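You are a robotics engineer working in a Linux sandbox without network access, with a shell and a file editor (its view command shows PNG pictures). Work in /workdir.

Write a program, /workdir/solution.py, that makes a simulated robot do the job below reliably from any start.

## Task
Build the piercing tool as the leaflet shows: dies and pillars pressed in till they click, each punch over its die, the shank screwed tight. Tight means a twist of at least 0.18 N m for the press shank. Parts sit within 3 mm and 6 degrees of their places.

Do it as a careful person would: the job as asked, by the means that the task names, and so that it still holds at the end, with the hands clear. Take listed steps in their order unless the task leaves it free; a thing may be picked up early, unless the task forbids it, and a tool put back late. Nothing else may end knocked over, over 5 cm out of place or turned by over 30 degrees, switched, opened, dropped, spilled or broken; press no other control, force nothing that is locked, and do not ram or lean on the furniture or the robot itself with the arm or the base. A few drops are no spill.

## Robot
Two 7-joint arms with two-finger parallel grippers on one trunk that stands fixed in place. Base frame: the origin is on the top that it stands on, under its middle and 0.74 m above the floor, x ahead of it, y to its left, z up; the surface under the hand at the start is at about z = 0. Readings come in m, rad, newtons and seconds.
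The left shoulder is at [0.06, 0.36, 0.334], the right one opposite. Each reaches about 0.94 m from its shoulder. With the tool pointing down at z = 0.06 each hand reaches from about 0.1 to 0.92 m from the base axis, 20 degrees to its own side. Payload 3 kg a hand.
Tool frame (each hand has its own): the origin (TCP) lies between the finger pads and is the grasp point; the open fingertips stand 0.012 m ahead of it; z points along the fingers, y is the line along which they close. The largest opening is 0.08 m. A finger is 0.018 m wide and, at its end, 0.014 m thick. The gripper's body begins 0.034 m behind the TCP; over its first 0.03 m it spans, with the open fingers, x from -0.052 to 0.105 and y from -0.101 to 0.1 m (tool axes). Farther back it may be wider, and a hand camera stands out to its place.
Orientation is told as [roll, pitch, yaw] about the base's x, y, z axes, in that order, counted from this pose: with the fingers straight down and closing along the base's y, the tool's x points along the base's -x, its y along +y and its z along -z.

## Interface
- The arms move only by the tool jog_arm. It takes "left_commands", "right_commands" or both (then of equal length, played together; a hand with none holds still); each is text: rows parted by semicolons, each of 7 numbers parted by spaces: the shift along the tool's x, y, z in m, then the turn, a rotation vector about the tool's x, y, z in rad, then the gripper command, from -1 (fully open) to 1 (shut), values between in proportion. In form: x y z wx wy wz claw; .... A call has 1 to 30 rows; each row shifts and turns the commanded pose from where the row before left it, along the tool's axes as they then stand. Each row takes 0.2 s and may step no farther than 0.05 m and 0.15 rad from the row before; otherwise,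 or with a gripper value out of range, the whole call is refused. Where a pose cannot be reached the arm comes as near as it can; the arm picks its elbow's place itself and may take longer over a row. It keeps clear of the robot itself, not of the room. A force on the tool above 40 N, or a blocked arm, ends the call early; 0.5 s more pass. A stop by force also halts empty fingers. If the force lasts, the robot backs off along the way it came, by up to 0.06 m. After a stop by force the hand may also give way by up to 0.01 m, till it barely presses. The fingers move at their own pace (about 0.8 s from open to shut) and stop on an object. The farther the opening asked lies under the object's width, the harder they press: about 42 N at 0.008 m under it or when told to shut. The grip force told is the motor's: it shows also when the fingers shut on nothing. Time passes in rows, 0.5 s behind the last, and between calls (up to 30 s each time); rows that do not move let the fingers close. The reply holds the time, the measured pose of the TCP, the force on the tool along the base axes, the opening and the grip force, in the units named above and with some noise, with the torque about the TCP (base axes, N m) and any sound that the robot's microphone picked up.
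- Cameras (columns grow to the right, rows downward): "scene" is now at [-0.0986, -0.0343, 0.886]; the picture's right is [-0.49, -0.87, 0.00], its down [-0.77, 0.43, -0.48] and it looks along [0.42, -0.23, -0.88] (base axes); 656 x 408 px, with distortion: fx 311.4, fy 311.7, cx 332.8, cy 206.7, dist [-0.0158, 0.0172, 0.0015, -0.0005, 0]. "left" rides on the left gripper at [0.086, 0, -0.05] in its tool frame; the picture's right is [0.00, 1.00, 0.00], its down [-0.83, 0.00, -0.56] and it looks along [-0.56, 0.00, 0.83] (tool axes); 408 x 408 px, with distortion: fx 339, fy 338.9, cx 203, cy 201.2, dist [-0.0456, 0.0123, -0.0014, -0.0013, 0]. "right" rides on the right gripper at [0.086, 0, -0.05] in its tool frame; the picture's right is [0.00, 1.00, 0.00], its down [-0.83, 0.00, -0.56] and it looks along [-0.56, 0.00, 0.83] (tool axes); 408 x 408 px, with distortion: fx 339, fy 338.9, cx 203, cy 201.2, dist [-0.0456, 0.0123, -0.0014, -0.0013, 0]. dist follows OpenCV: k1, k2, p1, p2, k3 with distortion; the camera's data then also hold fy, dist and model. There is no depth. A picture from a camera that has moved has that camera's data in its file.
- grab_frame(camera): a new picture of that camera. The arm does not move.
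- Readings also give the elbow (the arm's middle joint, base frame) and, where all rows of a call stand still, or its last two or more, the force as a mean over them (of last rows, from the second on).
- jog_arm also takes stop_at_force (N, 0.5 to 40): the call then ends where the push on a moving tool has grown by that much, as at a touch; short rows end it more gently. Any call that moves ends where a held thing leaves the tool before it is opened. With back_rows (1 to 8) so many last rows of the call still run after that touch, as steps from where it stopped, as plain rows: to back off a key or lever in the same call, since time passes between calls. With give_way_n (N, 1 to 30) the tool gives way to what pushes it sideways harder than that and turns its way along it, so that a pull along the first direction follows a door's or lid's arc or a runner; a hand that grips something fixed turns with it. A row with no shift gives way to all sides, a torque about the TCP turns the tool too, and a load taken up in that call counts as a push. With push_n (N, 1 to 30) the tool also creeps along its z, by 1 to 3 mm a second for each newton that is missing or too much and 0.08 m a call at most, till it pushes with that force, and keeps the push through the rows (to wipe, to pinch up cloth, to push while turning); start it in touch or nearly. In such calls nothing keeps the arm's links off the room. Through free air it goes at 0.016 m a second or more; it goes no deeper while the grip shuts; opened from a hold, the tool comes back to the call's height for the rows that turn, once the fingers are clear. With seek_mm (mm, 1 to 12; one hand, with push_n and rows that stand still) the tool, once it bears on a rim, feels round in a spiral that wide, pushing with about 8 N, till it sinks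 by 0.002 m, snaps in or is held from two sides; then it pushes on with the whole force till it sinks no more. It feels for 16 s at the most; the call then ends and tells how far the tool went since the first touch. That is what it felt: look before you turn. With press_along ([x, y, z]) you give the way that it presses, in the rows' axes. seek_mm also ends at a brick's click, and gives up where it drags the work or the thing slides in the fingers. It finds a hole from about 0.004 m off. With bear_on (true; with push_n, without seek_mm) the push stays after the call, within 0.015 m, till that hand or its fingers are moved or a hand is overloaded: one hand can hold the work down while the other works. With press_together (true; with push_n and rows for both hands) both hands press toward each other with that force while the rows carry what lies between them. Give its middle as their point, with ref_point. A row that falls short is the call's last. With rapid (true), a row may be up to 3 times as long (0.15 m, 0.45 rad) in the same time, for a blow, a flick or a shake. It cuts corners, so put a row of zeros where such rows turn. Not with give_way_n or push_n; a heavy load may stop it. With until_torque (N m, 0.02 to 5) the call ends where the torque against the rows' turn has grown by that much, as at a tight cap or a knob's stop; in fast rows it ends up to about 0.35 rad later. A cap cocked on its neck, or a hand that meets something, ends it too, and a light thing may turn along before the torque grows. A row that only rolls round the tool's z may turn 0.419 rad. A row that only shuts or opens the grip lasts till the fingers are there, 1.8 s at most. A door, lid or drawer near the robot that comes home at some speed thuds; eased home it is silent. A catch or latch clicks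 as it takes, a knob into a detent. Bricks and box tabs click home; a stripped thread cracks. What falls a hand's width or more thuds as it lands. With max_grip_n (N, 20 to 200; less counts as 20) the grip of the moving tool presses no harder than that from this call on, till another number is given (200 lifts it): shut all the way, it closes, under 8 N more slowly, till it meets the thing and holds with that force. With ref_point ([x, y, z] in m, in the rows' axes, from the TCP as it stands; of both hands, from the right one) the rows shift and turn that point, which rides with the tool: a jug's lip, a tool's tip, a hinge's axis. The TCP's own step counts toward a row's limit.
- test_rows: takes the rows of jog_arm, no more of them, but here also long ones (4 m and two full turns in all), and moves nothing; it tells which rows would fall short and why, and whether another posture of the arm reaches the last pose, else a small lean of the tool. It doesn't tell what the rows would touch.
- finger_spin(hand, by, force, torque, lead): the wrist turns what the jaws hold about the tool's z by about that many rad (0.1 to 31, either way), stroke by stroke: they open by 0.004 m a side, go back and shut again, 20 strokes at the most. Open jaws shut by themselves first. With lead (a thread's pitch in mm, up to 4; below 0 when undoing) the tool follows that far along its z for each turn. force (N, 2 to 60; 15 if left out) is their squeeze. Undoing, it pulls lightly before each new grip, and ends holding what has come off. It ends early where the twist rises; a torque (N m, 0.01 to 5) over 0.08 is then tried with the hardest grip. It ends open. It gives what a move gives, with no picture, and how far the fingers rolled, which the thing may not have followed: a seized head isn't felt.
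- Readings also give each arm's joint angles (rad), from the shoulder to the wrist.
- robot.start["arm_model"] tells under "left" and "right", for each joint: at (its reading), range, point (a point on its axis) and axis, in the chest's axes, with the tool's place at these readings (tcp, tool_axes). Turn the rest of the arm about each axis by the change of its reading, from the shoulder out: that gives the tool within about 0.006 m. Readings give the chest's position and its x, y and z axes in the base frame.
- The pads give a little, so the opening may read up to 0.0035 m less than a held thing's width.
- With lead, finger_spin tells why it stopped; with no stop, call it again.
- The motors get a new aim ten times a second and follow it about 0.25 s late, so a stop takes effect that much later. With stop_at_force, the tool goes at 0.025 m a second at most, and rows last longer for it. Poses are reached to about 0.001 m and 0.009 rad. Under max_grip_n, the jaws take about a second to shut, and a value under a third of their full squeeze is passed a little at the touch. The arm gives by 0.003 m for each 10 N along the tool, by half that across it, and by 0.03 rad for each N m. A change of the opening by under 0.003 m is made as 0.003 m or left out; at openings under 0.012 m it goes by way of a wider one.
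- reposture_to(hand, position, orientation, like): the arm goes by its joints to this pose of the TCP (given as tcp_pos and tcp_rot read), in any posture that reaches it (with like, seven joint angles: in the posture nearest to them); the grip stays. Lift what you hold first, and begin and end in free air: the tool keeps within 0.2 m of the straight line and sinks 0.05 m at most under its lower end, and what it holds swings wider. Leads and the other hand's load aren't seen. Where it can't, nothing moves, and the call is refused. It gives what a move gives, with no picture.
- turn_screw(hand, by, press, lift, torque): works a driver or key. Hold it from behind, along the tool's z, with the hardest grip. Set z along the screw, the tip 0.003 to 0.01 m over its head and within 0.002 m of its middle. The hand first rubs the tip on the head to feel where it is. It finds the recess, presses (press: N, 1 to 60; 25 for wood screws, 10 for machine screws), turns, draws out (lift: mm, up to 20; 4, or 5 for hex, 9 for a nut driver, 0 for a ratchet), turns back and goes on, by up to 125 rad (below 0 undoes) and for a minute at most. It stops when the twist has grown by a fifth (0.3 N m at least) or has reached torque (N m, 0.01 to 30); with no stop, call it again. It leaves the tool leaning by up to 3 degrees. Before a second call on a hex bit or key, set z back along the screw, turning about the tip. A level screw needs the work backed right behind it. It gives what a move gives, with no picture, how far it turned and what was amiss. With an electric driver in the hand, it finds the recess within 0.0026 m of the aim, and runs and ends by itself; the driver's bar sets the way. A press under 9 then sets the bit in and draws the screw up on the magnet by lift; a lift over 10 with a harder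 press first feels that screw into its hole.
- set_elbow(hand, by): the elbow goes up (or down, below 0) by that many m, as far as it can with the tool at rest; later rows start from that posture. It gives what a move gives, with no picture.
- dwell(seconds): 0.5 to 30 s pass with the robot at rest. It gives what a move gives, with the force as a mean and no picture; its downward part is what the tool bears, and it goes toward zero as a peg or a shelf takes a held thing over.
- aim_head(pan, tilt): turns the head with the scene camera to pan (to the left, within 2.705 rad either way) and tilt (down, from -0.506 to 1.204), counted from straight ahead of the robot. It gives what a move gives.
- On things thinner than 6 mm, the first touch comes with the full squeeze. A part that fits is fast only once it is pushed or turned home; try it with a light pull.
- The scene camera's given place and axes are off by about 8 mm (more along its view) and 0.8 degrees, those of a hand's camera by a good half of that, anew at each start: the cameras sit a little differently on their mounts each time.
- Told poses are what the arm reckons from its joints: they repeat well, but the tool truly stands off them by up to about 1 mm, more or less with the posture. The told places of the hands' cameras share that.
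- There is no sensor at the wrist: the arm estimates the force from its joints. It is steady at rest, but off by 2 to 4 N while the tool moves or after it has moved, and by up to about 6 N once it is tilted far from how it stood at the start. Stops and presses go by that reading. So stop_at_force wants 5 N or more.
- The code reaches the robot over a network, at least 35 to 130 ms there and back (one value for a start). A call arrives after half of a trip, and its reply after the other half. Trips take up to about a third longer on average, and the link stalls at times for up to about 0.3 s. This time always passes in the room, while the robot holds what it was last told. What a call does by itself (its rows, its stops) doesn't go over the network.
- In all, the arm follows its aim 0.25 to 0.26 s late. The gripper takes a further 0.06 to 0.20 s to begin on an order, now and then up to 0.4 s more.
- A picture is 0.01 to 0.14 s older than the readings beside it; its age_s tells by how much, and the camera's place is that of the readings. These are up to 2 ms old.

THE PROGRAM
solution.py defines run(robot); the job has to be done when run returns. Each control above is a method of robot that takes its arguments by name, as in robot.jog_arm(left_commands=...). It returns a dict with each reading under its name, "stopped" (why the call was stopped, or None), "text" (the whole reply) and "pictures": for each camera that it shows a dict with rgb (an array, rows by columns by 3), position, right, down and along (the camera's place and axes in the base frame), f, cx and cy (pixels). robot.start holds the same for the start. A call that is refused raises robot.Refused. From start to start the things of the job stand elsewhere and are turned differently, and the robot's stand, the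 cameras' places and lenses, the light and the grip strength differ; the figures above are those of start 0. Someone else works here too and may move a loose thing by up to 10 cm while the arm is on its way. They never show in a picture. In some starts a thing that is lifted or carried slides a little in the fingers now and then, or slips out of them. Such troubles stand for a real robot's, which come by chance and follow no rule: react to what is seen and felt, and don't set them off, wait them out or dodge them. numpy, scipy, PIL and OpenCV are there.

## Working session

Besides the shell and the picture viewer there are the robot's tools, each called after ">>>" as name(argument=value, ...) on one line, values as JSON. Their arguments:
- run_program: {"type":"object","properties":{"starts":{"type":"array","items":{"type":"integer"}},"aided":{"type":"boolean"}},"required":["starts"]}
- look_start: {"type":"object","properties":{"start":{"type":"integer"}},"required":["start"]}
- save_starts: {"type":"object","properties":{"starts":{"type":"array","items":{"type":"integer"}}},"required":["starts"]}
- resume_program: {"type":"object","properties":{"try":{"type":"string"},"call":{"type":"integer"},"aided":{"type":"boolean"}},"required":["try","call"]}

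Start 0 reads:
time: 0.0
left_tcp_pos: [0.6714, 0.0494, 0.2839]
left_tcp_rot: [0.0, 0.0, 0.0]
left_force: [0.0, 0.0, 0.0]
left_ft_torque: [0.0, 0.0, 0.0]
left_gripper_width: 0.0799
left_grasp_force: 0.2
left_joint angles: [0.468, 0.464, 0.002, 1.546, -0.002, 1.131, 0.471]
left_elbow: [0.2521, 0.263, 0.58]
right_tcp_pos: [0.4144, -0.5102, 0.3515]
right_tcp_rot: [-0.003, -0.002, 0.0]
right_force: [0.0, 0.0, 0.0]
right_ft_torque: [0.0, 0.0, 0.0]
right_gripper_width: 0.0799
right_grasp_force: 0.1
right_joint angles: [-0.393, -0.522, -0.007, 2.538, -0.005, 1.122, -0.396]
right_elbow: [-0.0189, -0.3279, 0.649]
chest position: [0.0001, 0.0, 0.3341]
chest axes: [[1.0, 0.0002, 0.0], [-0.0002, 1.0, 0.0], [0.0, 0.0, 1.0]]
head pan, tilt: [-0.51, 1.068]
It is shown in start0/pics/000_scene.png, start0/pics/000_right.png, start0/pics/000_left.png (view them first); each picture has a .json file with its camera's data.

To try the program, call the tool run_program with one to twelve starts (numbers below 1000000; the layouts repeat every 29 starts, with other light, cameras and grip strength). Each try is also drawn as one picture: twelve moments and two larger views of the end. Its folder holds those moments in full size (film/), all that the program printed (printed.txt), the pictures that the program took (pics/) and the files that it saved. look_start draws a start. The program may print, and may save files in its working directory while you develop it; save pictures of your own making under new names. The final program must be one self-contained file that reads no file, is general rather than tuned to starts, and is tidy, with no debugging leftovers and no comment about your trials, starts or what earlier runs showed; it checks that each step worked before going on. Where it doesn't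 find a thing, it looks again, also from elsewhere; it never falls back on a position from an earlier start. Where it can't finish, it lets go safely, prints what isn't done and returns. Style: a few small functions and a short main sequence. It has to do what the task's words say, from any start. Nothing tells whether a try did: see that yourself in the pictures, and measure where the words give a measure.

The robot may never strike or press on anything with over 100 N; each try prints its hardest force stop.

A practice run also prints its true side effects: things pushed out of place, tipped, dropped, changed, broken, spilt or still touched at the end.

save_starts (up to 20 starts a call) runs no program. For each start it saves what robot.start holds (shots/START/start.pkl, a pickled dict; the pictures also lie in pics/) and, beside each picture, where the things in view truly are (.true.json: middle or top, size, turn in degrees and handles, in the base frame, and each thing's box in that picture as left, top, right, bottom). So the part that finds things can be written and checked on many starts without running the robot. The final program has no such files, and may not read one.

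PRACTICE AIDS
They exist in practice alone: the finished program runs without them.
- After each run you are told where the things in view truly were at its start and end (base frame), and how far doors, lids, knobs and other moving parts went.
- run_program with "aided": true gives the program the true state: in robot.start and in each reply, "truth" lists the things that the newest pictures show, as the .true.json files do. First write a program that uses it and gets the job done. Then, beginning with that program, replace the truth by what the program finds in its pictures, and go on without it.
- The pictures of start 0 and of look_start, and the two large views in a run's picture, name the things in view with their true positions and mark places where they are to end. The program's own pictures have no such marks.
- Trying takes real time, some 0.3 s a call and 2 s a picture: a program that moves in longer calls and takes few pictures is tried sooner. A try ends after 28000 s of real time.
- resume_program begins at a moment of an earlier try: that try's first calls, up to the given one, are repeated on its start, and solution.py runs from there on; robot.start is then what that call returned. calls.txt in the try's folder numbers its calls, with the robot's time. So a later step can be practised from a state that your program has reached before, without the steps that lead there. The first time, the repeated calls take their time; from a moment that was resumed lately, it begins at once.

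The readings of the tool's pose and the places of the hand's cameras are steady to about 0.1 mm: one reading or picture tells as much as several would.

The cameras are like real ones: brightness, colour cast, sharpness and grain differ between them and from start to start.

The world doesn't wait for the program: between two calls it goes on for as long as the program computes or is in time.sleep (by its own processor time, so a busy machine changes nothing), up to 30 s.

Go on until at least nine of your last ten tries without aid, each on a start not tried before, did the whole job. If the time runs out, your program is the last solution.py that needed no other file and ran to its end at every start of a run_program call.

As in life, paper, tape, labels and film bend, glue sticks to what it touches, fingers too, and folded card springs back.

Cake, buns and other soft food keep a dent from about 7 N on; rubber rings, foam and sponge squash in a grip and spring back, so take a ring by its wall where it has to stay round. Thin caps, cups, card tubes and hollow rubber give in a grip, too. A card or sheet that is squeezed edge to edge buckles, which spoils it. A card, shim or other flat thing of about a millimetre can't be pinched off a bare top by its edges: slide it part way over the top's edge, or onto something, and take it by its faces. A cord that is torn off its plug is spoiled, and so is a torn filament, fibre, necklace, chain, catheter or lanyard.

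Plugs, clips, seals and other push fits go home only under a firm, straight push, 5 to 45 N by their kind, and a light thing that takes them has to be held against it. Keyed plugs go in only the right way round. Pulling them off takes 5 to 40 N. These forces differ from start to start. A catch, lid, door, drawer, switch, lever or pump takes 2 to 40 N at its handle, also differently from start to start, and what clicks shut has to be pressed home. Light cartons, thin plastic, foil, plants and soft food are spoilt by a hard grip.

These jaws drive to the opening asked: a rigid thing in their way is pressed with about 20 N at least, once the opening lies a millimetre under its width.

```bash
cd /workdir; ls -laR . | head -50; cat start0/pics/*.json; nproc; free -g; python3 -c "import cv2, scipy, numpy; print(cv2.__version__, scipy.__version__, numpy.__version__)"
```

```text
.:
total 16
drwxr-xr-x  4 agent agent 4096 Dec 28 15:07 .
drwxr-xr-x 22 root  root  4096 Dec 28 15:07 ..
drwxr-xr-x  2 agent agent 4096 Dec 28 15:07 pics
drwxr-xr-x  3 agent agent 4096 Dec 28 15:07 start0

./pics:
total 8
drwxr-xr-x 2 agent agent 4096 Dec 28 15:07 .
drwxr-xr-x 4 agent agent 4096 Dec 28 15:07 ..

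./start0:
total 12
drwxr-xr-x 3 agent agent 4096 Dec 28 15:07 .
drwxr-xr-x 4 agent agent 4096 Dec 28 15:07 ..
drwxr-xr-x 2 agent agent 4096 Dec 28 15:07 pics

./start0/pics:
total 944
drwxr-xr-x 2 agent agent   4096 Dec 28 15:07 .
drwxr-xr-x 3 agent agent   4096 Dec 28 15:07 ..
-rw-r--r-- 1 agent agent    274 Jan  1  1970 000_left.json
-rw-r--r-- 1 agent agent 236253 Jan  1  1970 000_left.png
-rw-r--r-- 1 agent agent    276 Jan  1  1970 000_right.json
-rw-r--r-- 1 agent agent 248747 Jan  1  1970 000_right.png
-rw-r--r-- 1 agent agent    278 Jan  1  1970 000_scene.json
-rw-r--r-- 1 agent agent 455784 Jan  1  1970 000_scene.png
{"position": [0.5855, 0.05, 0.3352], "right": [-0.0008, 1.0, -0.0001], "down": [0.8277, 0.0007, 0.5612], "along": [0.5612, 0.0003, -0.8277], "f": 339.0, "cx": 203.0, "cy": 201.2, "fy": 338.9, "dist": [-0.0456, 0.0123, -0.0014, -0.0013, 0], "model": "radial", "age_s": 0.038}{"position": [0.3287, -0.5098, 0.4027], "right": [-0.0012, 1.0, -0.0031], "down": [0.8265, 0.0027, 0.5629], "along": [0.5629, -0.002, -0.8265], "f": 339.0, "cx": 203.0, "cy": 201.2, "fy": 338.9, "dist": [-0.0456, 0.0123, -0.0014, -0.0013, 0], "model": "radial", "age_s": 0.03}{"position": [-0.0986, -0.0343, 0.886], "right": [-0.4873, -0.8733, 0.0], "down": [-0.7653, 0.427, -0.4816], "along": [0.4205, -0.2347, -0.8764], "f": 311.4, "cx": 332.8, "cy": 206.7, "fy": 311.7, "dist": [-0.0158, 0.0172, 0.0015, -0.0005, 0], "model": "radial", "age_s": 0.029}2
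               total        used        free      shared  buff/cache   available
Mem:               3           0           3           0           0           3
Swap:              0           0           0
4.12.0 1.16.1 2.3.5
```

View /workdir/start0/pics/000_scene.png

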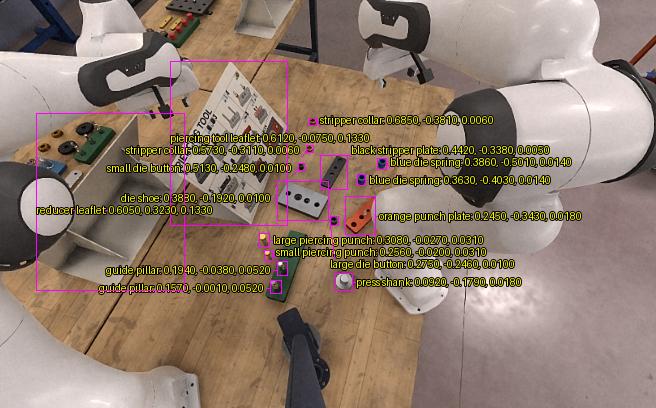

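View /workdir/start0/pics/000_right.png

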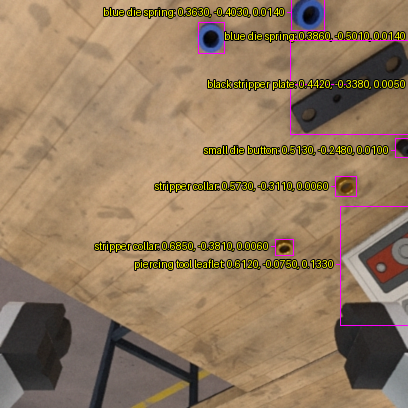

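View /workdir/start0/pics/000_left.png

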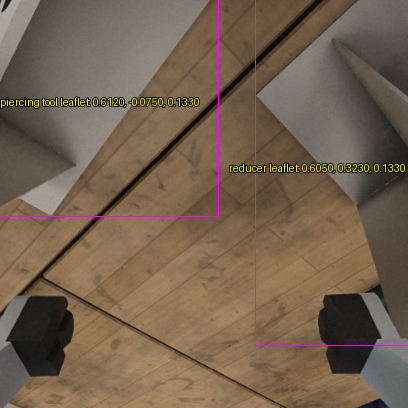

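>>> save_starts(starts=[0,1,2,3,4,5,6,7,8,9,10,11,12,13,14,15,16,17,18,19])

```text
shots/0: start.pkl, pics/000_scene.true.json, pics/000_right.true.json, pics/000_left.true.json
shots/1: start.pkl, pics/000_scene.true.json, pics/000_right.true.json, pics/000_left.true.json
shots/2: start.pkl, pics/000_scene.true.json, pics/000_right.true.json, pics/000_left.true.json
shots/3: start.pkl, pics/000_scene.true.json, pics/000_right.true.json, pics/000_left.true.json
start 4: the simulator could not run this start; take another
shots/5: start.pkl, pics/000_scene.true.json, pics/000_right.true.json, pics/000_left.true.json
shots/6: start.pkl, pics/000_scene.true.json, pics/000_right.true.json, pics/000_left.true.json
shots/7: start.pkl, pics/000_scene.true.json, pics/000_right.true.json, pics/000_left.true.json
shots/8: start.pkl, pics/000_scene.true.json, pics/000_right.true.json, pics/000_left.true.json
shots/9: start.pkl, pics/000_scene.true.json, pics/000_right.true.json, pics/000_left.true.json
shots/10: start.pkl, pics/000_scene.true.json, pics/000_right.true.json, pics/000_left.true.json
shots/11: start.pkl, pics/000_scene.true.json, pics/000_right.true.json, pics/000_left.true.json
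shots/12: start.pkl, pics/000_scene.true.json, pics/000_right.true.json, pics/000_left.true.json
shots/13: start.pkl, pics/000_scene.true.json, pics/000_right.true.json, pics/000_left.true.json
shots/14: start.pkl, pics/000_scene.true.json, pics/000_right.true.json, pics/000_left.true.json
shots/15: start.pkl, pics/000_scene.true.json, pics/000_right.true.json, pics/000_left.true.json
shots/16: start.pkl, pics/000_scene.true.json, pics/000_right.true.json, pics/000_left.true.json
shots/17: start.pkl, pics/000_scene.true.json, pics/000_right.true.json, pics/000_left.true.json
start 18: the simulator could not run this start; take another
shots/19: start.pkl, pics/000_scene.true.json, pics/000_right.true.json, pics/000_left.true.json
```

```bash
cd /workdir; ls -R shots | head -40; cat shots/0/pics/*scene*.true.json
```

```text
shots:
0
1
10
11
12
13
14
15
16
17
19
2
3
5
6
7
8
9

shots/0:
pics
start.pkl

shots/0/pics:
000_left.json
000_left.png
000_left.true.json
000_right.json
000_right.png
000_right.true.json
000_scene.json
000_scene.png
000_scene.true.json

shots/1:
pics
start.pkl

shots/1/pics:
{"time_s": 0.0, "things": [{"name": "die shoe", "centre": [0.388, -0.192, 0.01], "size": [0.15, 0.084, 0.02], "yaw": -143.0, "tilt": 0, "foot_top_z": [0.0, 0.02], "box": [277, 181, 328, 220]}, {"name": "stripper collar", "centre": [0.573, -0.311, 0.006], "size": [0.026, 0.026, 0.012], "yaw": -120.0, "tilt": 0, "foot_top_z": [0.0, 0.012], "box": [306, 145, 313, 152]}, {"name": "blue die spring", "centre": [0.363, -0.403, 0.014], "size": [0.026, 0.026, 0.028], "yaw": 98.0, "tilt": 0, "foot_top_z": [0.0, 0.028], "box": [357, 174, 365, 185]}, {"name": "stripper collar", "centre": [0.685, -0.381, 0.006], "size": [0.026, 0.026, 0.012], "yaw": -113.0, "tilt": 0, "foot_top_z": [0.0, 0.012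], "box": [309, 118, 316, 125]}, {"name": "blue die spring", "centre": [0.386, -0.501, 0.014], "size": [0.026, 0.026, 0.028], "yaw": 30.0, "tilt": 0, "foot_top_z": [0.0, 0.028], "box": [377, 158, 386, 169]}, {"name": "large piercing punch", "centre": [0.308, -0.027, 0.031], "size": [0.02, 0.02, 0.062], "yaw": 152.0, "tilt": 0, "foot_top_z": [0.0, 0.062], "box": [259, 233, 269, 247]}, {"name": "small piercing punch", "centre": [0.256, -0.02, 0.031], "size": [0.016, 0.016, 0.062], "yaw": 131.0, "tilt": 0, "foot_top_z": [0.0, 0.062], "box": [264, 250, 272, 260]}, {"name": "black stripper plate", "centre": [0.442, -0.338, 0.005], "size": [0.134, 0.04, 0.01], "yaw": -55.0, "tilt": 0, "foot_top_z": [0.0, 0.01], "box": [320, 155, 347, 189]}, {"name": "orange punch plate", "centre": [0.245, -0.343, 0.018], "size": [0.138, 0.05, 0.036], "yaw": -73.0, "tilt": 0, "foot_top_z": [0.0, 0.036], "box": [345, 196, 375, 234]}, {"name": "guide pillar", "centre": [0.157, -0.001, 0.052], "size": [0.016, 0.016, 0.094], "yaw": -45.0, "tilt": 0, "foot_top_z": [0.005, 0.099], "box": [270, 280, 281, 293]}, {"name": "guide pillar", "centre": [0.194, -0.038, 0.052], "size": [0.016, 0.016, 0.094], "yaw": -45.0, "tilt": 0, "foot_top_z": [0.005, 0.099], "box": [277, 261, 287, 275]}, {"name": "large die button", "centre": [0.275, -0.246, 0.01], "size": [0.024, 0.024, 0.019], "yaw": -110.0, "tilt": 0, "foot_top_z": [0.0, 0.019], "box": [330, 216, 338, 225]}, {"name": "small die button", "centre": [0.513, -0.248, 0.01], "size": [0.018, 0.018, 0.019], "yaw": 162.0, "tilt": 0, "foot_top_z": [0.0, 0.019], "box": [298, 163, 304, 170]}, {"name": "press shank", "centre": [0.092, -0.179, 0.018], "size": [0.05, 0.05, 0.036], "yaw": -130.0, "tilt": 0, "foot_top_z": [0.0, 0.036], "box": [335, 273, 352, 290]}, {"name":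 "piercing tool leaflet", "centre": [0.612, -0.075, 0.133], "size": [0.42, 0.193, 0.265], "yaw": -40.0, "tilt": 0, "foot_top_z": [0.0, 0.265], "box": [170, 61, 287, 225]}, {"name": "reducer leaflet", "centre": [0.605, 0.323, 0.133], "size": [0.42, 0.193, 0.265], "yaw": 135.0, "tilt": 0, "foot_top_z": [0.0, 0.265], "box": [36, 113, 184, 290]}]}
```

>>> save_starts(starts=[20,21,22,23,24,25,26,27,28,33,47])

```text
shots/20: start.pkl, pics/000_scene.true.json, pics/000_right.true.json, pics/000_left.true.json
shots/21: start.pkl, pics/000_scene.true.json, pics/000_right.true.json, pics/000_left.true.json
shots/22: start.pkl, pics/000_scene.true.json, pics/000_right.true.json, pics/000_left.true.json
shots/23: start.pkl, pics/000_scene.true.json, pics/000_right.true.json, pics/000_left.true.json
shots/24: start.pkl, pics/000_scene.true.json, pics/000_right.true.json, pics/000_left.true.json
shots/25: start.pkl, pics/000_scene.true.json, pics/000_right.true.json, pics/000_left.true.json
shots/26: start.pkl, pics/000_scene.true.json, pics/000_right.true.json, pics/000_left.true.json
shots/27: start.pkl, pics/000_scene.true.json, pics/000_right.true.json, pics/000_left.true.json
shots/28: start.pkl, pics/000_scene.true.json, pics/000_right.true.json, pics/000_left.true.json
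shots/33: start.pkl, pics/000_scene.true.json, pics/000_right.true.json, pics/000_left.true.json
shots/47: start.pkl, pics/000_scene.true.json, pics/000_right.true.json, pics/000_left.true.json
```

```bash
cd /workdir; python3 -c "
import pickle
d=pickle.load(open('shots/0/start.pkl','rb'))
for k,v in d.items():
    if k=='pictures':
        for c,p in v.items(): print(c,{a:(b if a!='rgb' else b.shape) for a,b in p.items()})
    else: print(k,':',v)
"
```

```text
stopped : None
text : time: 0.0
left_tcp_pos: [0.6714, 0.0494, 0.2839]
left_tcp_rot: [0.0, 0.0, 0.0]
left_force: [0.0, 0.0, 0.0]
left_ft_torque: [0.0, 0.0, 0.0]
left_gripper_width: 0.0799
left_grasp_force: 0.2
left_joint angles: [0.468, 0.464, 0.002, 1.546, -0.002, 1.131, 0.471]
left_elbow: [0.2521, 0.263, 0.58]
right_tcp_pos: [0.4144, -0.5102, 0.3515]
right_tcp_rot: [-0.003, -0.002, 0.0]
right_force: [0.0, 0.0, 0.0]
right_ft_torque: [0.0, 0.0, 0.0]
right_gripper_width: 0.0799
right_grasp_force: 0.1
right_joint angles: [-0.393, -0.522, -0.007, 2.538, -0.005, 1.122, -0.396]
right_elbow: [-0.0189, -0.3279, 0.649]
chest position: [0.0001, 0.0, 0.3341]
chest axes: [[1.0, 0.0002, 0.0], [-0.0002, 1.0, 0.0], [0.0, 0.0, 1.0]]
head pan, tilt: [-0.51, 1.068]
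time : 0.0
left_tcp_pos : [0.6714, 0.0494, 0.2839]
left_tcp_rot : [0.0, 0.0, 0.0]
left_force : [0.0, 0.0, 0.0]
left_ft_torque : [0.0, 0.0, 0.0]
left_gripper_width : 0.0799
left_grasp_force : 0.2
left_joint angles : [0.468, 0.464, 0.002, 1.546, -0.002, 1.131, 0.471]
left_elbow : [0.2521, 0.263, 0.58]
right_tcp_pos : [0.4144, -0.5102, 0.3515]
right_tcp_rot : [-0.003, -0.002, 0.0]
right_force : [0.0, 0.0, 0.0]
right_ft_torque : [0.0, 0.0, 0.0]
right_gripper_width : 0.0799
right_grasp_force : 0.1
right_joint angles : [-0.393, -0.522, -0.007, 2.538, -0.005, 1.122, -0.396]
right_elbow : [-0.0189, -0.3279, 0.649]
chest position : [0.0001, 0.0, 0.3341]
chest axes : [[1.0, 0.0002, 0.0], [-0.0002, 1.0, 0.0], [0.0, 0.0, 1.0]]
head pan, tilt : [-0.51, 1.068]
scene {'position': array([-0.0986, -0.0343,  0.886 ]), 'right': array([-0.4873, -0.8733,  0.    ]), 'down': array([-0.7653,  0.427 , -0.4816]), 'along': array([ 0.4205, -0.2347, -0.8764]), 'f': 311.4, 'cx': 332.8, 'cy': 206.7, 'fy': 311.7, 'dist': array([-0.0158,  0.0172,  0.0015, -0.0005,  0.    ]), 'model': 'radial', 'age_s': 0.029, 'rgb': (408, 656, 3)}
right {'position': array([ 0.3287, -0.5098,  0.4027]), 'right': array([-0.0012,  1.    , -0.0031]), 'down': array([0.8265, 0.0027, 0.5629]), 'along': array([ 0.5629, -0.002 , -0.8265]), 'f': 339.0, 'cx': 203.0, 'cy': 201.2, 'fy': 338.9, 'dist': array([-0.0456,  0.0123, -0.0014, -0.0013,  0.    ]), 'model': 'radial', 'age_s': 0.03, 'rgb': (408, 408, 3)}
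left {'position': array([0.5855, 0.05  , 0.3352]), 'right': array([-8.e-04,  1.e+00, -1.e-04]), 'down': array([8.277e-01, 7.000e-04, 5.612e-01]), 'along': array([ 5.612e-01,  3.000e-04, -8.277e-01]), 'f': 339.0, 'cx': 203.0, 'cy': 201.2, 'fy': 338.9, 'dist': array([-0.0456,  0.0123, -0.0014, -0.0013,  0.    ]), 'model': 'radial', 'age_s': 0.038, 'rgb': (408, 408, 3)}
arm_model : {'left': {'at': [0.4681, 0.46391, 0.00227, 1.54636, -0.00122, 1.13167, 0.47037], 'range': [[-2.86234, 2.86234], [-1.72788, 1.72788], [-2.86234, 2.86234], [0.10472, 3.03687], [-2.86234, 2.86234], [-0.57596, 3.12414], [-3.64774, 2.07694]], 'point': [[0.06, 0.36, 0.0], [0.06, 0.36, 0.0], [0.1862, 0.2962, 0.2826], [0.2519, 0.2628, 0.2457], [0.593, 0.0894, 0.157], [0.593, 0.0894, 0.157], [0.6714, 0.0495, 0.05]], 'axis': [[0.0, 0.0, -1.0], [0.4512, 0.8924, 0.0], [-0.3993, 0.2019, -0.8943], [0.453, 0.8915, -0.001], [-0.8066, 0.4103, 0.4255], [0.4534, 0.8913, 0.0001], [0.0003, -0.0003, 1.0]], 'slides': [False, False, False, False, False, False, False], 'tcp': [0.6714, 0.0495, -0.05], 'tool_axes': [[-1.0, 0.0002, 0.0003], [0.0002, 1.0, 0.0003], [-0.0003, 0.0003, -1.0]]}, 'right': {'at': [-0.39322, -0.52133, -0.00646, 2.53736, -0.00541, 1.12277, -0.39689], 'range': [[-2.86234, 2.86234], [-1.72788, 1.72788], [-2.86234, 2.86234], [0.10472, 3.03687], [-2.86234, 2.86234], [-0.57596, 3.12414], [-3.64774, 2.07694]], 'point': [[0.06, -0.36, 0.0], [0.06, -0.36, 0.0], [-0.0854, -0.2997, 0.2741], [-0.0195, -0.3276, 0.3151], [0.3327, -0.4757, 0.2242], [0.3327, -0.4757, 0.2242], [0.4141, -0.51, 0.1175]], 'axis': [[0.0, 0.0, 1.0], [0.3831, 0.9237, 0.0], [-0.46, 0.1908, 0.8672], [0.3884, 0.9215, 0.0032], [0.8322, -0.3492, -0.4306], [0.3862, 0.9224, -0.0016], [0.002, -0.0026, -1.0]], 'slides': [False, False, False, False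, False, False, False], 'tcp': [0.4143, -0.5103, 0.0175], 'tool_axes': [[-1.0, -0.0004, -0.002], [-0.0004, 1.0, -0.0026], [0.002, -0.0026, -1.0]]}}
```

```bash
cd /workdir; mkdir -p tmp; cat > tmp/list.py <<'E'
import json,pickle,glob,os
for s in sorted(int(x) for x in os.listdir('shots')):
    d=pickle.load(open(f'shots/{s}/start.pkl','rb'))
    print('==',s,'L',d['left_tcp_pos'],d['left_tcp_rot'],'R',d['right_tcp_pos'],d['right_tcp_rot'],'chest',d['chest position'],d['head pan, tilt'], d['pictures']['scene']['position'])
    T=json.load(open(f'shots/{s}/pics/000_scene.true.json'))['things']
    for t in sorted(T,key=lambda t:t['name']):
        print('   ',t['name'],t['centre'],t['size'],t['yaw'],t['tilt'])
E
python3 tmp/list.py | head -110
python3 - <<'E'
import cv2,numpy as np,os
S=sorted(int(x) for x in os.listdir('/workdir/shots'))
for k in range(0,len(S),6):
    ims=[cv2.putText(cv2.imread(f'/workdir/shots/{s}/pics/000_scene.png'),str(s),(5,25),0,1,(0,255,255),2) for s in S[k:k+6]]
    while len(ims)<6: ims.append(ims[0]*0)
    cv2.imwrite(f'/workdir/tmp/m{k//6}.png',np.vstack([np.hstack(ims[i:i+2]) for i in (0,2,4)]))
E
```

```text
== 0 L [0.6714, 0.0494, 0.2839] [0.0, 0.0, 0.0] R [0.4144, -0.5102, 0.3515] [-0.003, -0.002, 0.0] chest [0.0001, 0.0, 0.3341] [-0.51, 1.068] [-0.0986 -0.0343  0.886 ]
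    black stripper plate [0.442, -0.338, 0.005] [0.134, 0.04, 0.01] -55.0 0
    blue die spring [0.363, -0.403, 0.014] [0.026, 0.026, 0.028] 98.0 0
    blue die spring [0.386, -0.501, 0.014] [0.026, 0.026, 0.028] 30.0 0
    die shoe [0.388, -0.192, 0.01] [0.15, 0.084, 0.02] -143.0 0
    guide pillar [0.157, -0.001, 0.052] [0.016, 0.016, 0.094] -45.0 0
    guide pillar [0.194, -0.038, 0.052] [0.016, 0.016, 0.094] -45.0 0
    large die button [0.275, -0.246, 0.01] [0.024, 0.024, 0.019] -110.0 0
    large piercing punch [0.308, -0.027, 0.031] [0.02, 0.02, 0.062] 152.0 0
    orange punch plate [0.245, -0.343, 0.018] [0.138, 0.05, 0.036] -73.0 0
    piercing tool leaflet [0.612, -0.075, 0.133] [0.42, 0.193, 0.265] -40.0 0
    press shank [0.092, -0.179, 0.018] [0.05, 0.05, 0.036] -130.0 0
    reducer leaflet [0.605, 0.323, 0.133] [0.42, 0.193, 0.265] 135.0 0
    small die button [0.513, -0.248, 0.01] [0.018, 0.018, 0.019] 162.0 0
    small piercing punch [0.256, -0.02, 0.031] [0.016, 0.016, 0.062] 131.0 0
    stripper collar [0.573, -0.311, 0.006] [0.026, 0.026, 0.012] -120.0 0
    stripper collar [0.685, -0.381, 0.006] [0.026, 0.026, 0.012] -113.0 0
== 1 L [0.3134, 0.438, 0.3103] [0.0, 0.002, -0.002] R [0.4842, 0.0323, 0.3053] [0.0, 0.0, 0.0] chest [-0.0001, -0.0001, 0.3341] [0.606, 1.096] [-0.104   0.0387  0.884 ]
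    black stripper plate [0.103, 0.159, 0.005] [0.134, 0.04, 0.01] 38.0 0
    blue die spring [0.394, 0.462, 0.014] [0.026, 0.026, 0.028] 97.0 0
    blue die spring [0.323, 0.341, 0.014] [0.026, 0.026, 0.028] 40.0 0
    die shoe [0.425, 0.178, 0.01] [0.15, 0.084, 0.02] -51.0 0
    guide pillar [0.558, 0.401, 0.052] [0.016, 0.016, 0.094] -128.0 0
    guide pillar [0.526, 0.36, 0.052] [0.016, 0.016, 0.094] -128.0 0
    large die button [0.359, 0.374, 0.01] [0.024, 0.024, 0.019] -101.0 0
    large piercing punch [0.292, 0.387, 0.031] [0.02, 0.02, 0.062] 126.0 0
    orange punch plate [0.232, 0.038, 0.018] [0.138, 0.05, 0.036] -6.0 0
    piercing tool leaflet [0.538, -0.045, 0.133] [0.42, 0.193, 0.265] -133.0 0
    pillar and punch holder [0.51, 0.34, 0.012] [0.208, 0.056, 0.024] -128.0 0
    press shank [0.576, 0.564, 0.018] [0.05, 0.05, 0.036] 161.0 0
    small die button [0.411, 0.357, 0.01] [0.018, 0.018, 0.019] 166.0 0
    small piercing punch [0.536, 0.237, 0.031] [0.016, 0.016, 0.062] 177.0 0
    stripper collar [0.341, 0.291, 0.006] [0.026, 0.026, 0.012] -21.0 0
    stripper collar [0.325, 0.08, 0.006] [0.026, 0.026, 0.012] 162.0 0
== 2 L [0.4377, 0.5195, 0.3507] [0.0, 0.0, 0.0] R [0.6497, 0.0182, 0.2867] [0.0, 0.0, 0.0] chest [-0.0, -0.0, 0.3339] [0.728, 0.962] [-0.1017  0.0519  0.8939]
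    black stripper plate [0.111, 0.165, 0.005] [0.134, 0.04, 0.01] -40.0 0
    blue die spring [0.167, 0.309, 0.014] [0.026, 0.026, 0.028] -59.0 0
    blue die spring [0.438, 0.138, 0.014] [0.026, 0.026, 0.028] -137.0 0
    die shoe [0.268, 0.281, 0.01] [0.15, 0.084, 0.02] 56.0 0
    guide pillar [0.583, 0.389, 0.052] [0.016, 0.016, 0.094] -130.0 0
    guide pillar [0.549, 0.349, 0.052] [0.016, 0.016, 0.094] -130.0 0
    large die button [0.292, 0.133, 0.01] [0.024, 0.024, 0.019] 59.0 0
    large piercing punch [0.394, 0.168, 0.031] [0.02, 0.02, 0.062] -139.0 0
    orange punch plate [0.312, 0.006, 0.018] [0.138, 0.05, 0.036] 56.0 0
    piercing tool leaflet [0.521, -0.027, 0.133] [0.42, 0.193, 0.265] -130.0 0
    pillar and punch holder [0.532, 0.329, 0.012] [0.208, 0.056, 0.024] -130.0 0
    press shank [0.328, 0.464, 0.018] [0.05, 0.05, 0.036] -156.0 0
    reducer leaflet [0.888, -0.04, 0.133] [0.42, 0.193, 0.265] 45.0 0
    small die button [0.518, 0.176, 0.01] [0.018, 0.018, 0.019] -38.0 0
    stripper collar [0.233, 0.096, 0.006] [0.026, 0.026, 0.012] -103.0 0
== 3 L [0.436, 0.5113, 0.3363] [0.0, 0.0, 0.0] R [0.476, 0.0948, 0.2495] [0.0, 0.0, 0.0] chest [0.0, -0.0002, 0.3341] [0.513, 1.094] [-0.1005  0.0335  0.8842]
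    black stripper plate [0.221, 0.197, 0.005] [0.134, 0.04, 0.01] -33.0 0
    blue die spring [0.117, 0.007, 0.014] [0.026, 0.026, 0.028] -66.0 0
    blue die spring [0.376, 0.182, 0.014] [0.026, 0.026, 0.028] -127.0 0
    die shoe [0.262, 0.314, 0.01] [0.15, 0.084, 0.02] -52.0 0
    guide pillar [0.572, 0.418, 0.052] [0.016, 0.016, 0.094] -136.0 0
    guide pillar [0.535, 0.382, 0.052] [0.016, 0.016, 0.094] -136.0 0
    large die button [0.41, 0.263, 0.01] [0.024, 0.024, 0.019] 53.0 0
    large piercing punch [0.468, 0.212, 0.031] [0.02, 0.02, 0.062] 31.0 0
    orange punch plate [0.271, 0.022, 0.018] [0.138, 0.05, 0.036] 43.0 0
    piercing tool leaflet [0.485, -0.009, 0.133] [0.42, 0.193, 0.265] -126.0 0
    pillar and punch holder [0.516, 0.364, 0.012] [0.208, 0.056, 0.024] -136.0 0
    press shank [0.696, 0.344, 0.018] [0.05, 0.05, 0.036] 62.0 0
    small die button [0.384, 0.453, 0.01] [0.018, 0.018, 0.019] -167.0 0
    small piercing punch [0.224, 0.101, 0.031] [0.016, 0.016, 0.062] 180.0 0
    stripper collar [0.381, 0.117, 0.006] [0.026, 0.026, 0.012] 120.0 0
    stripper collar [0.171, -0.046, 0.006] [0.026, 0.026, 0.012] -26.0 0
== 5 L [0.4636, 0.4828, 0.3213] [-0.002, 0.0, 0.0] R [0.4854, 0.011, 0.3465] [0.0, -0.002, 0.0] chest [0.0, -0.0, 0.3339] [0.213, 1.133] [-0.0962  0.0138  0.8817]
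    black stripper plate [0.12, 0.107, 0.005] [0.134, 0.04, 0.01] 14.0 0
    blue die spring [0.276, -0.022, 0.014] [0.026, 0.026, 0.028] -132.0 0
    blue die spring [0.094, 0.21, 0.014] [0.026, 0.026, 0.028] -175.0 0
    die shoe [0.279, 0.275, 0.01] [0.15, 0.084, 0.02] 56.0 0
    guide pillar [0.533, 0.367, 0.052] [0.016, 0.016, 0.094] -134.0 0
    guide pillar [0.496, 0.33, 0.052] [0.016, 0.016, 0.094] -134.0 0
    large die button [0.449, 0.189, 0.01] [0.024, 0.024, 0.019] -76.0 0
    large piercing punch [0.291, 0.114, 0.031] [0.02, 0.02, 0.062] 63.0 0
    orange punch plate [0.209, -0.144, 0.018] [0.138, 0.05, 0.036] -169.0 0
    piercing tool leaflet [0.594, 0.035, 0.133] [0.42, 0.193, 0.265] -139.0 0
    pillar and punch holder [0.478, 0.311, 0.012] [0.208, 0.056, 0.024] -134.0 0
    press shank [0.372, 0.17, 0.018] [0.05, 0.05, 0.036] 140.0 0
    small die button [0.264, 0.396, 0.01] [0.018, 0.018, 0.019] 58.0 0
    small piercing punch [0.455, 0.493, 0.031] [0.016, 0.016, 0.062] 85.0 0
    stripper collar [0.187, 0.045, 0.006] [0.026, 0.026, 0.012] -49.0 0
    stripper collar [0.408, 0.06, 0.006] [0.026, 0.026, 0.012] -49.0 0
== 6 L [0.5872, -0.0582, 0.3033] [0.0, 0.0, 0.002] R [0.4177, -0.4472, 0.3499] [0.0, 0.0, 0.002] chest [0.0, -0.0, 0.3342] [-0.845, 1.042] [-0.112  -0.054   0.8878]
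    black stripper plate [0.163, -0.281, 0.005] [0.134, 0.04, 0.01] -21.0 0
    blue die spring [0.592, -0.473, 0.014] [0.026, 0.026, 0.028] 12.0 0
    blue die spring [0.29, -0.388, 0.014] [0.026, 0.026, 0.028] -97.0 0
    die shoe [0.332, -0.233, 0.01] [0.15, 0.084, 0.02] -45.0 0
    guide pillar [0.142, 0.03, 0.052] [0.016, 0.016, 0.094] -21.0 0
    guide pillar [0.191, 0.011, 0.052] [0.016, 0.016, 0.094] -21.0 0
    large die button [0.474, -0.351, 0.01] [0.024, 0.024, 0.019] -58.0 0
    large piercing punch [0.235, -0.237, 0.031] [0.02, 0.02, 0.062] -158.0 0
    orange punch plate [0.452, -0.194, 0.018] [0.138, 0.05, 0.036] 161.0 0
    piercing tool leaflet [0.625, -0.096, 0.133] [0.42, 0.193, 0.265] -44.0 0
    press shank [0.03, -0.191, 0.018] [0.05, 0.05, 0.036] -45.0 0
    reducer leaflet [0.605, 0.323, 0.133] [0.42, 0.193, 0.265] 135.0 0
    small die button [0.152, -0.101, 0.01] [0.018, 0.018, 0.019] 59.0 0
    small piercing punch [0.313, -0.108, 0.031] [0.016, 0.016, 0.062] -51.0 0
    stripper collar [0.402, -0.417, 0.006] [0.026, 0.026, 0.012] 154.0 0
    stripper collar [0.388, -0.334, 0.006] [0.026, 0.026, 0.012] 104.0 0
== 7 L [0.6118, -0.0846, 0.2422] [0.0, 0.0, 0.0] R [0.3253, -0.4552, 0.3371] [0.0, 0.002, 0.0] chest [0.0, 0.0, 0.3339] [-0.552, 1.084] [-0.1011 -0.0362  0.8849]
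    black stripper plate [0.443, -0.36, 0.005] [0.134, 0.04, 0.01] -44.0 0
    blue die spring [0.687, -0.4, 0.014] [0.026, 0.026, 0.028] 13.0 0
    blue die spring [0.355, -0.394, 0.014] [0.026, 0.026, 0.028] 178.0 0
    die shoe [0.356, -0.19, 0.01] [0.15, 0.084, 0.02] 138.0 0
    guide pillar [0.138, 0.012, 0.052] [0.016, 0.016, 0.094] -46.0 0
    guide pillar [0.174, -0.025, 0.052] [0.016, 0.016, 0.094] -46.0 0
    large die button [0.298, -0.272, 0.01] [0.024, 0.024, 0.019] -166.0 0
    large piercing punch [0.199, -0.322, 0.031] [0.02, 0.02, 0.062] 37.0 0Traceback (most recent call last):
  File "/workdir/tmp/list.py", line 7, in <module>
    print('   ',t['name'],t['centre'],t['size'],t['yaw'],t['tilt'])
    ~~~~~^^^^^^^^^^^^^^^^^^^^^^^^^^^^^^^^^^^^^^^^^^^^^^^^^^^^^^^^^^
BrokenPipeError: [Errno 32] Broken pipe
```

View /workdir/tmp/m0.png

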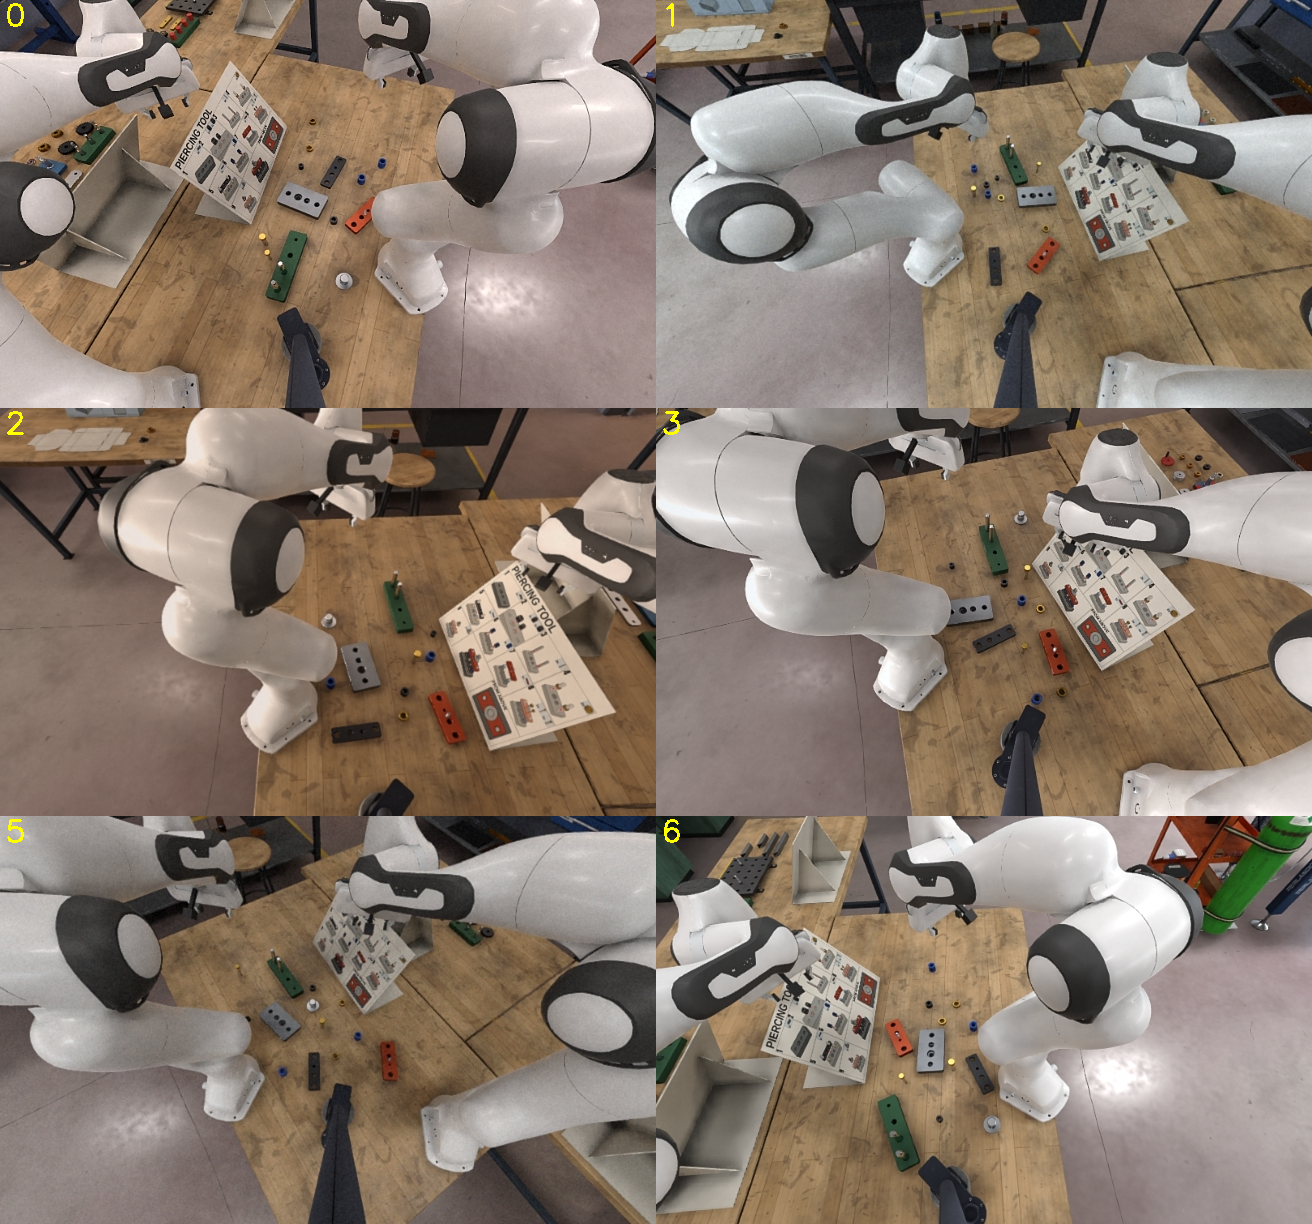

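```bash
cd /workdir; cat > tmp/plot.py <<'E'
import json,pickle,glob,os,cv2,numpy as np
def truth(s):
    out={}
    for c in ('scene','left','right'):
        for t in json.load(open(f'shots/{s}/pics/000_{c}.true.json'))['things']:
            out[(t['name'],tuple(t['centre']))]=t
    return list(out.values())
col={'die shoe':(150,150,150),'black stripper plate':(0,0,0),'blue die spring':(255,0,0),'orange punch plate':(0,100,255),'stripper collar':(0,160,200),'pillar and punch holder':(0,150,0)}
if __name__=='__main__':
  ims=[]
  names={}
  for s in sorted(int(x) for x in os.listdir('shots')):
    d=pickle.load(open(f'shots/{s}/start.pkl','rb'))
    im=np.full((300,400,3),255,np.uint8)
    P=lambda x,y:(int(200-y*280),int(270-x*280))
    for t in truth(s):
        names.setdefault((t['name'],tuple(t['size']),t['tilt'],tuple(t['foot_top_z'])),[]).append(s)
        x,y,_=t['centre'];a=np.radians(t['yaw']);R=np.array([[np.cos(a),-np.sin(a)],[np.sin(a),np.cos(a)]])
        pts=[P(*(np.array([x,y])+R@(np.array(q)*t['size'][:2])/2)) for q in((1,1),(1,-1),(-1,-1),(-1,1))]
        cv2.polylines(im,[np.array(pts)],True,col.get(t['name'],(200,0,200)),1)
    for y in(.36,-.36): cv2.circle(im,P(.06,y),25,(0,0,0),1)
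    cv2.circle(im,P(0,0),3,(0,0,0),1)
    for h in('left','right'): cv2.drawMarker(im,P(*d[h+'_tcp_pos'][:2]),(0,0,255),0,8)
    cv2.putText(im,str(s),(5,20),0,.6,(0,0,0),1);cv2.rectangle(im,(0,0),(399,299),(0,0,0))
    ims.append(im)
  while len(ims)<32: ims.append(ims[0]*0)
  for k in range(2):
    cv2.imwrite(f'tmp/lay{k}.png',np.vstack([np.hstack(ims[16*k+i:16*k+i+4]) for i in range(0,16,4)]))
  for k,v in sorted(names.items()): print(k,len(v))
E
python3 tmp/plot.py
```

```text
('black stripper plate', (0.134, 0.04, 0.01), 0, (0.0, 0.01)) 29
('blue die spring', (0.026, 0.026, 0.028), 0, (0.0, 0.028)) 56
('die shoe', (0.15, 0.084, 0.02), 0, (0.0, 0.02)) 29
('guide pillar', (0.016, 0.016, 0.094), 0, (0.005, 0.099)) 58
('large die button', (0.024, 0.024, 0.019), 0, (0.0, 0.019)) 29
('large piercing punch', (0.02, 0.02, 0.062), 0, (0.0, 0.062)) 29
('orange punch plate', (0.138, 0.05, 0.036), 0, (0.0, 0.036)) 29
('piercing tool leaflet', (0.42, 0.193, 0.265), 0, (0.0, 0.265)) 29
('pillar and punch holder', (0.208, 0.056, 0.024), 0, (0.0, 0.024)) 17
('press shank', (0.05, 0.05, 0.036), 0, (0.0, 0.036)) 29
('reducer leaflet', (0.42, 0.193, 0.265), 0, (0.0, 0.265)) 14
('small die button', (0.018, 0.018, 0.019), 0, (0.0, 0.019)) 28
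('small piercing punch', (0.016, 0.016, 0.062), 0, (0.0, 0.062)) 27
('stripper collar', (0.026, 0.026, 0.012), 0, (0.0, 0.012)) 56
```

View /workdir/tmp/lay0.png

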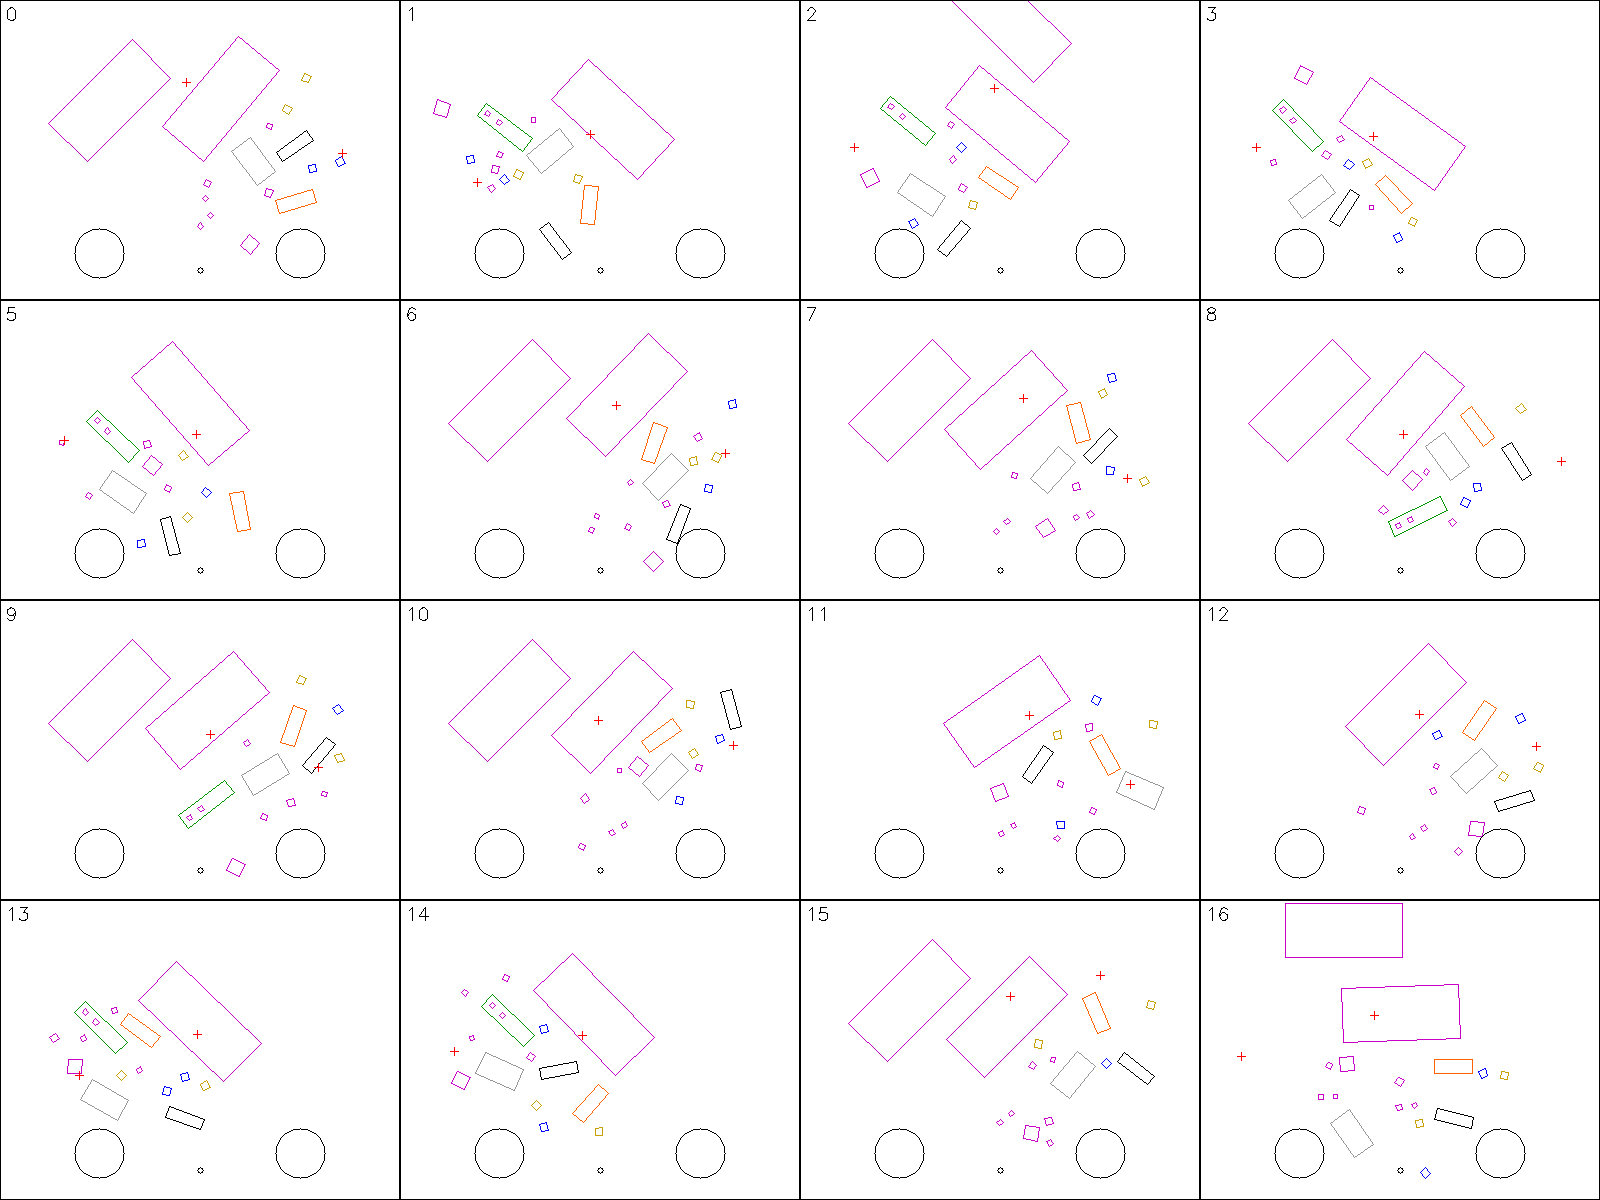

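>>> look_start(start=2)

```text
time: 0.0
left_tcp_pos: [0.4377, 0.5195, 0.3507]
left_tcp_rot: [0.0, 0.0, 0.0]
left_force: [0.0, 0.0, 0.0]
left_ft_torque: [0.0, 0.0, 0.0]
left_gripper_width: 0.08
left_grasp_force: 0.1
left_joint angles: [-0.389, -0.435, -0.01, 2.468, -0.005, 1.108, -0.396]
left_elbow: [0.0059, 0.3391, 0.655]
right_tcp_pos: [0.6497, 0.0182, 0.2867]
right_tcp_rot: [0.0, 0.0, 0.0]
right_force: [0.0, 0.0, 0.0]
right_ft_torque: [0.0, 0.0, 0.0]
right_gripper_width: 0.08
right_grasp_force: 0.1
right_joint angles: [0.508, 0.515, 0.079, 1.461, -0.042, 1.168, 0.593]
right_elbow: [0.2549, -0.244, 0.569]
chest position: [-0.0, -0.0, 0.3339]
chest axes: [[1.0, 0.0, 0.0], [0.0, 1.0, 0.0], [0.0, 0.0, 1.0]]
head pan, tilt: [0.728, 0.962]
pictures: runs/003_start2/pics/000_scene.png, runs/003_start2/pics/000_right.png, runs/003_start2/pics/000_left.png
```

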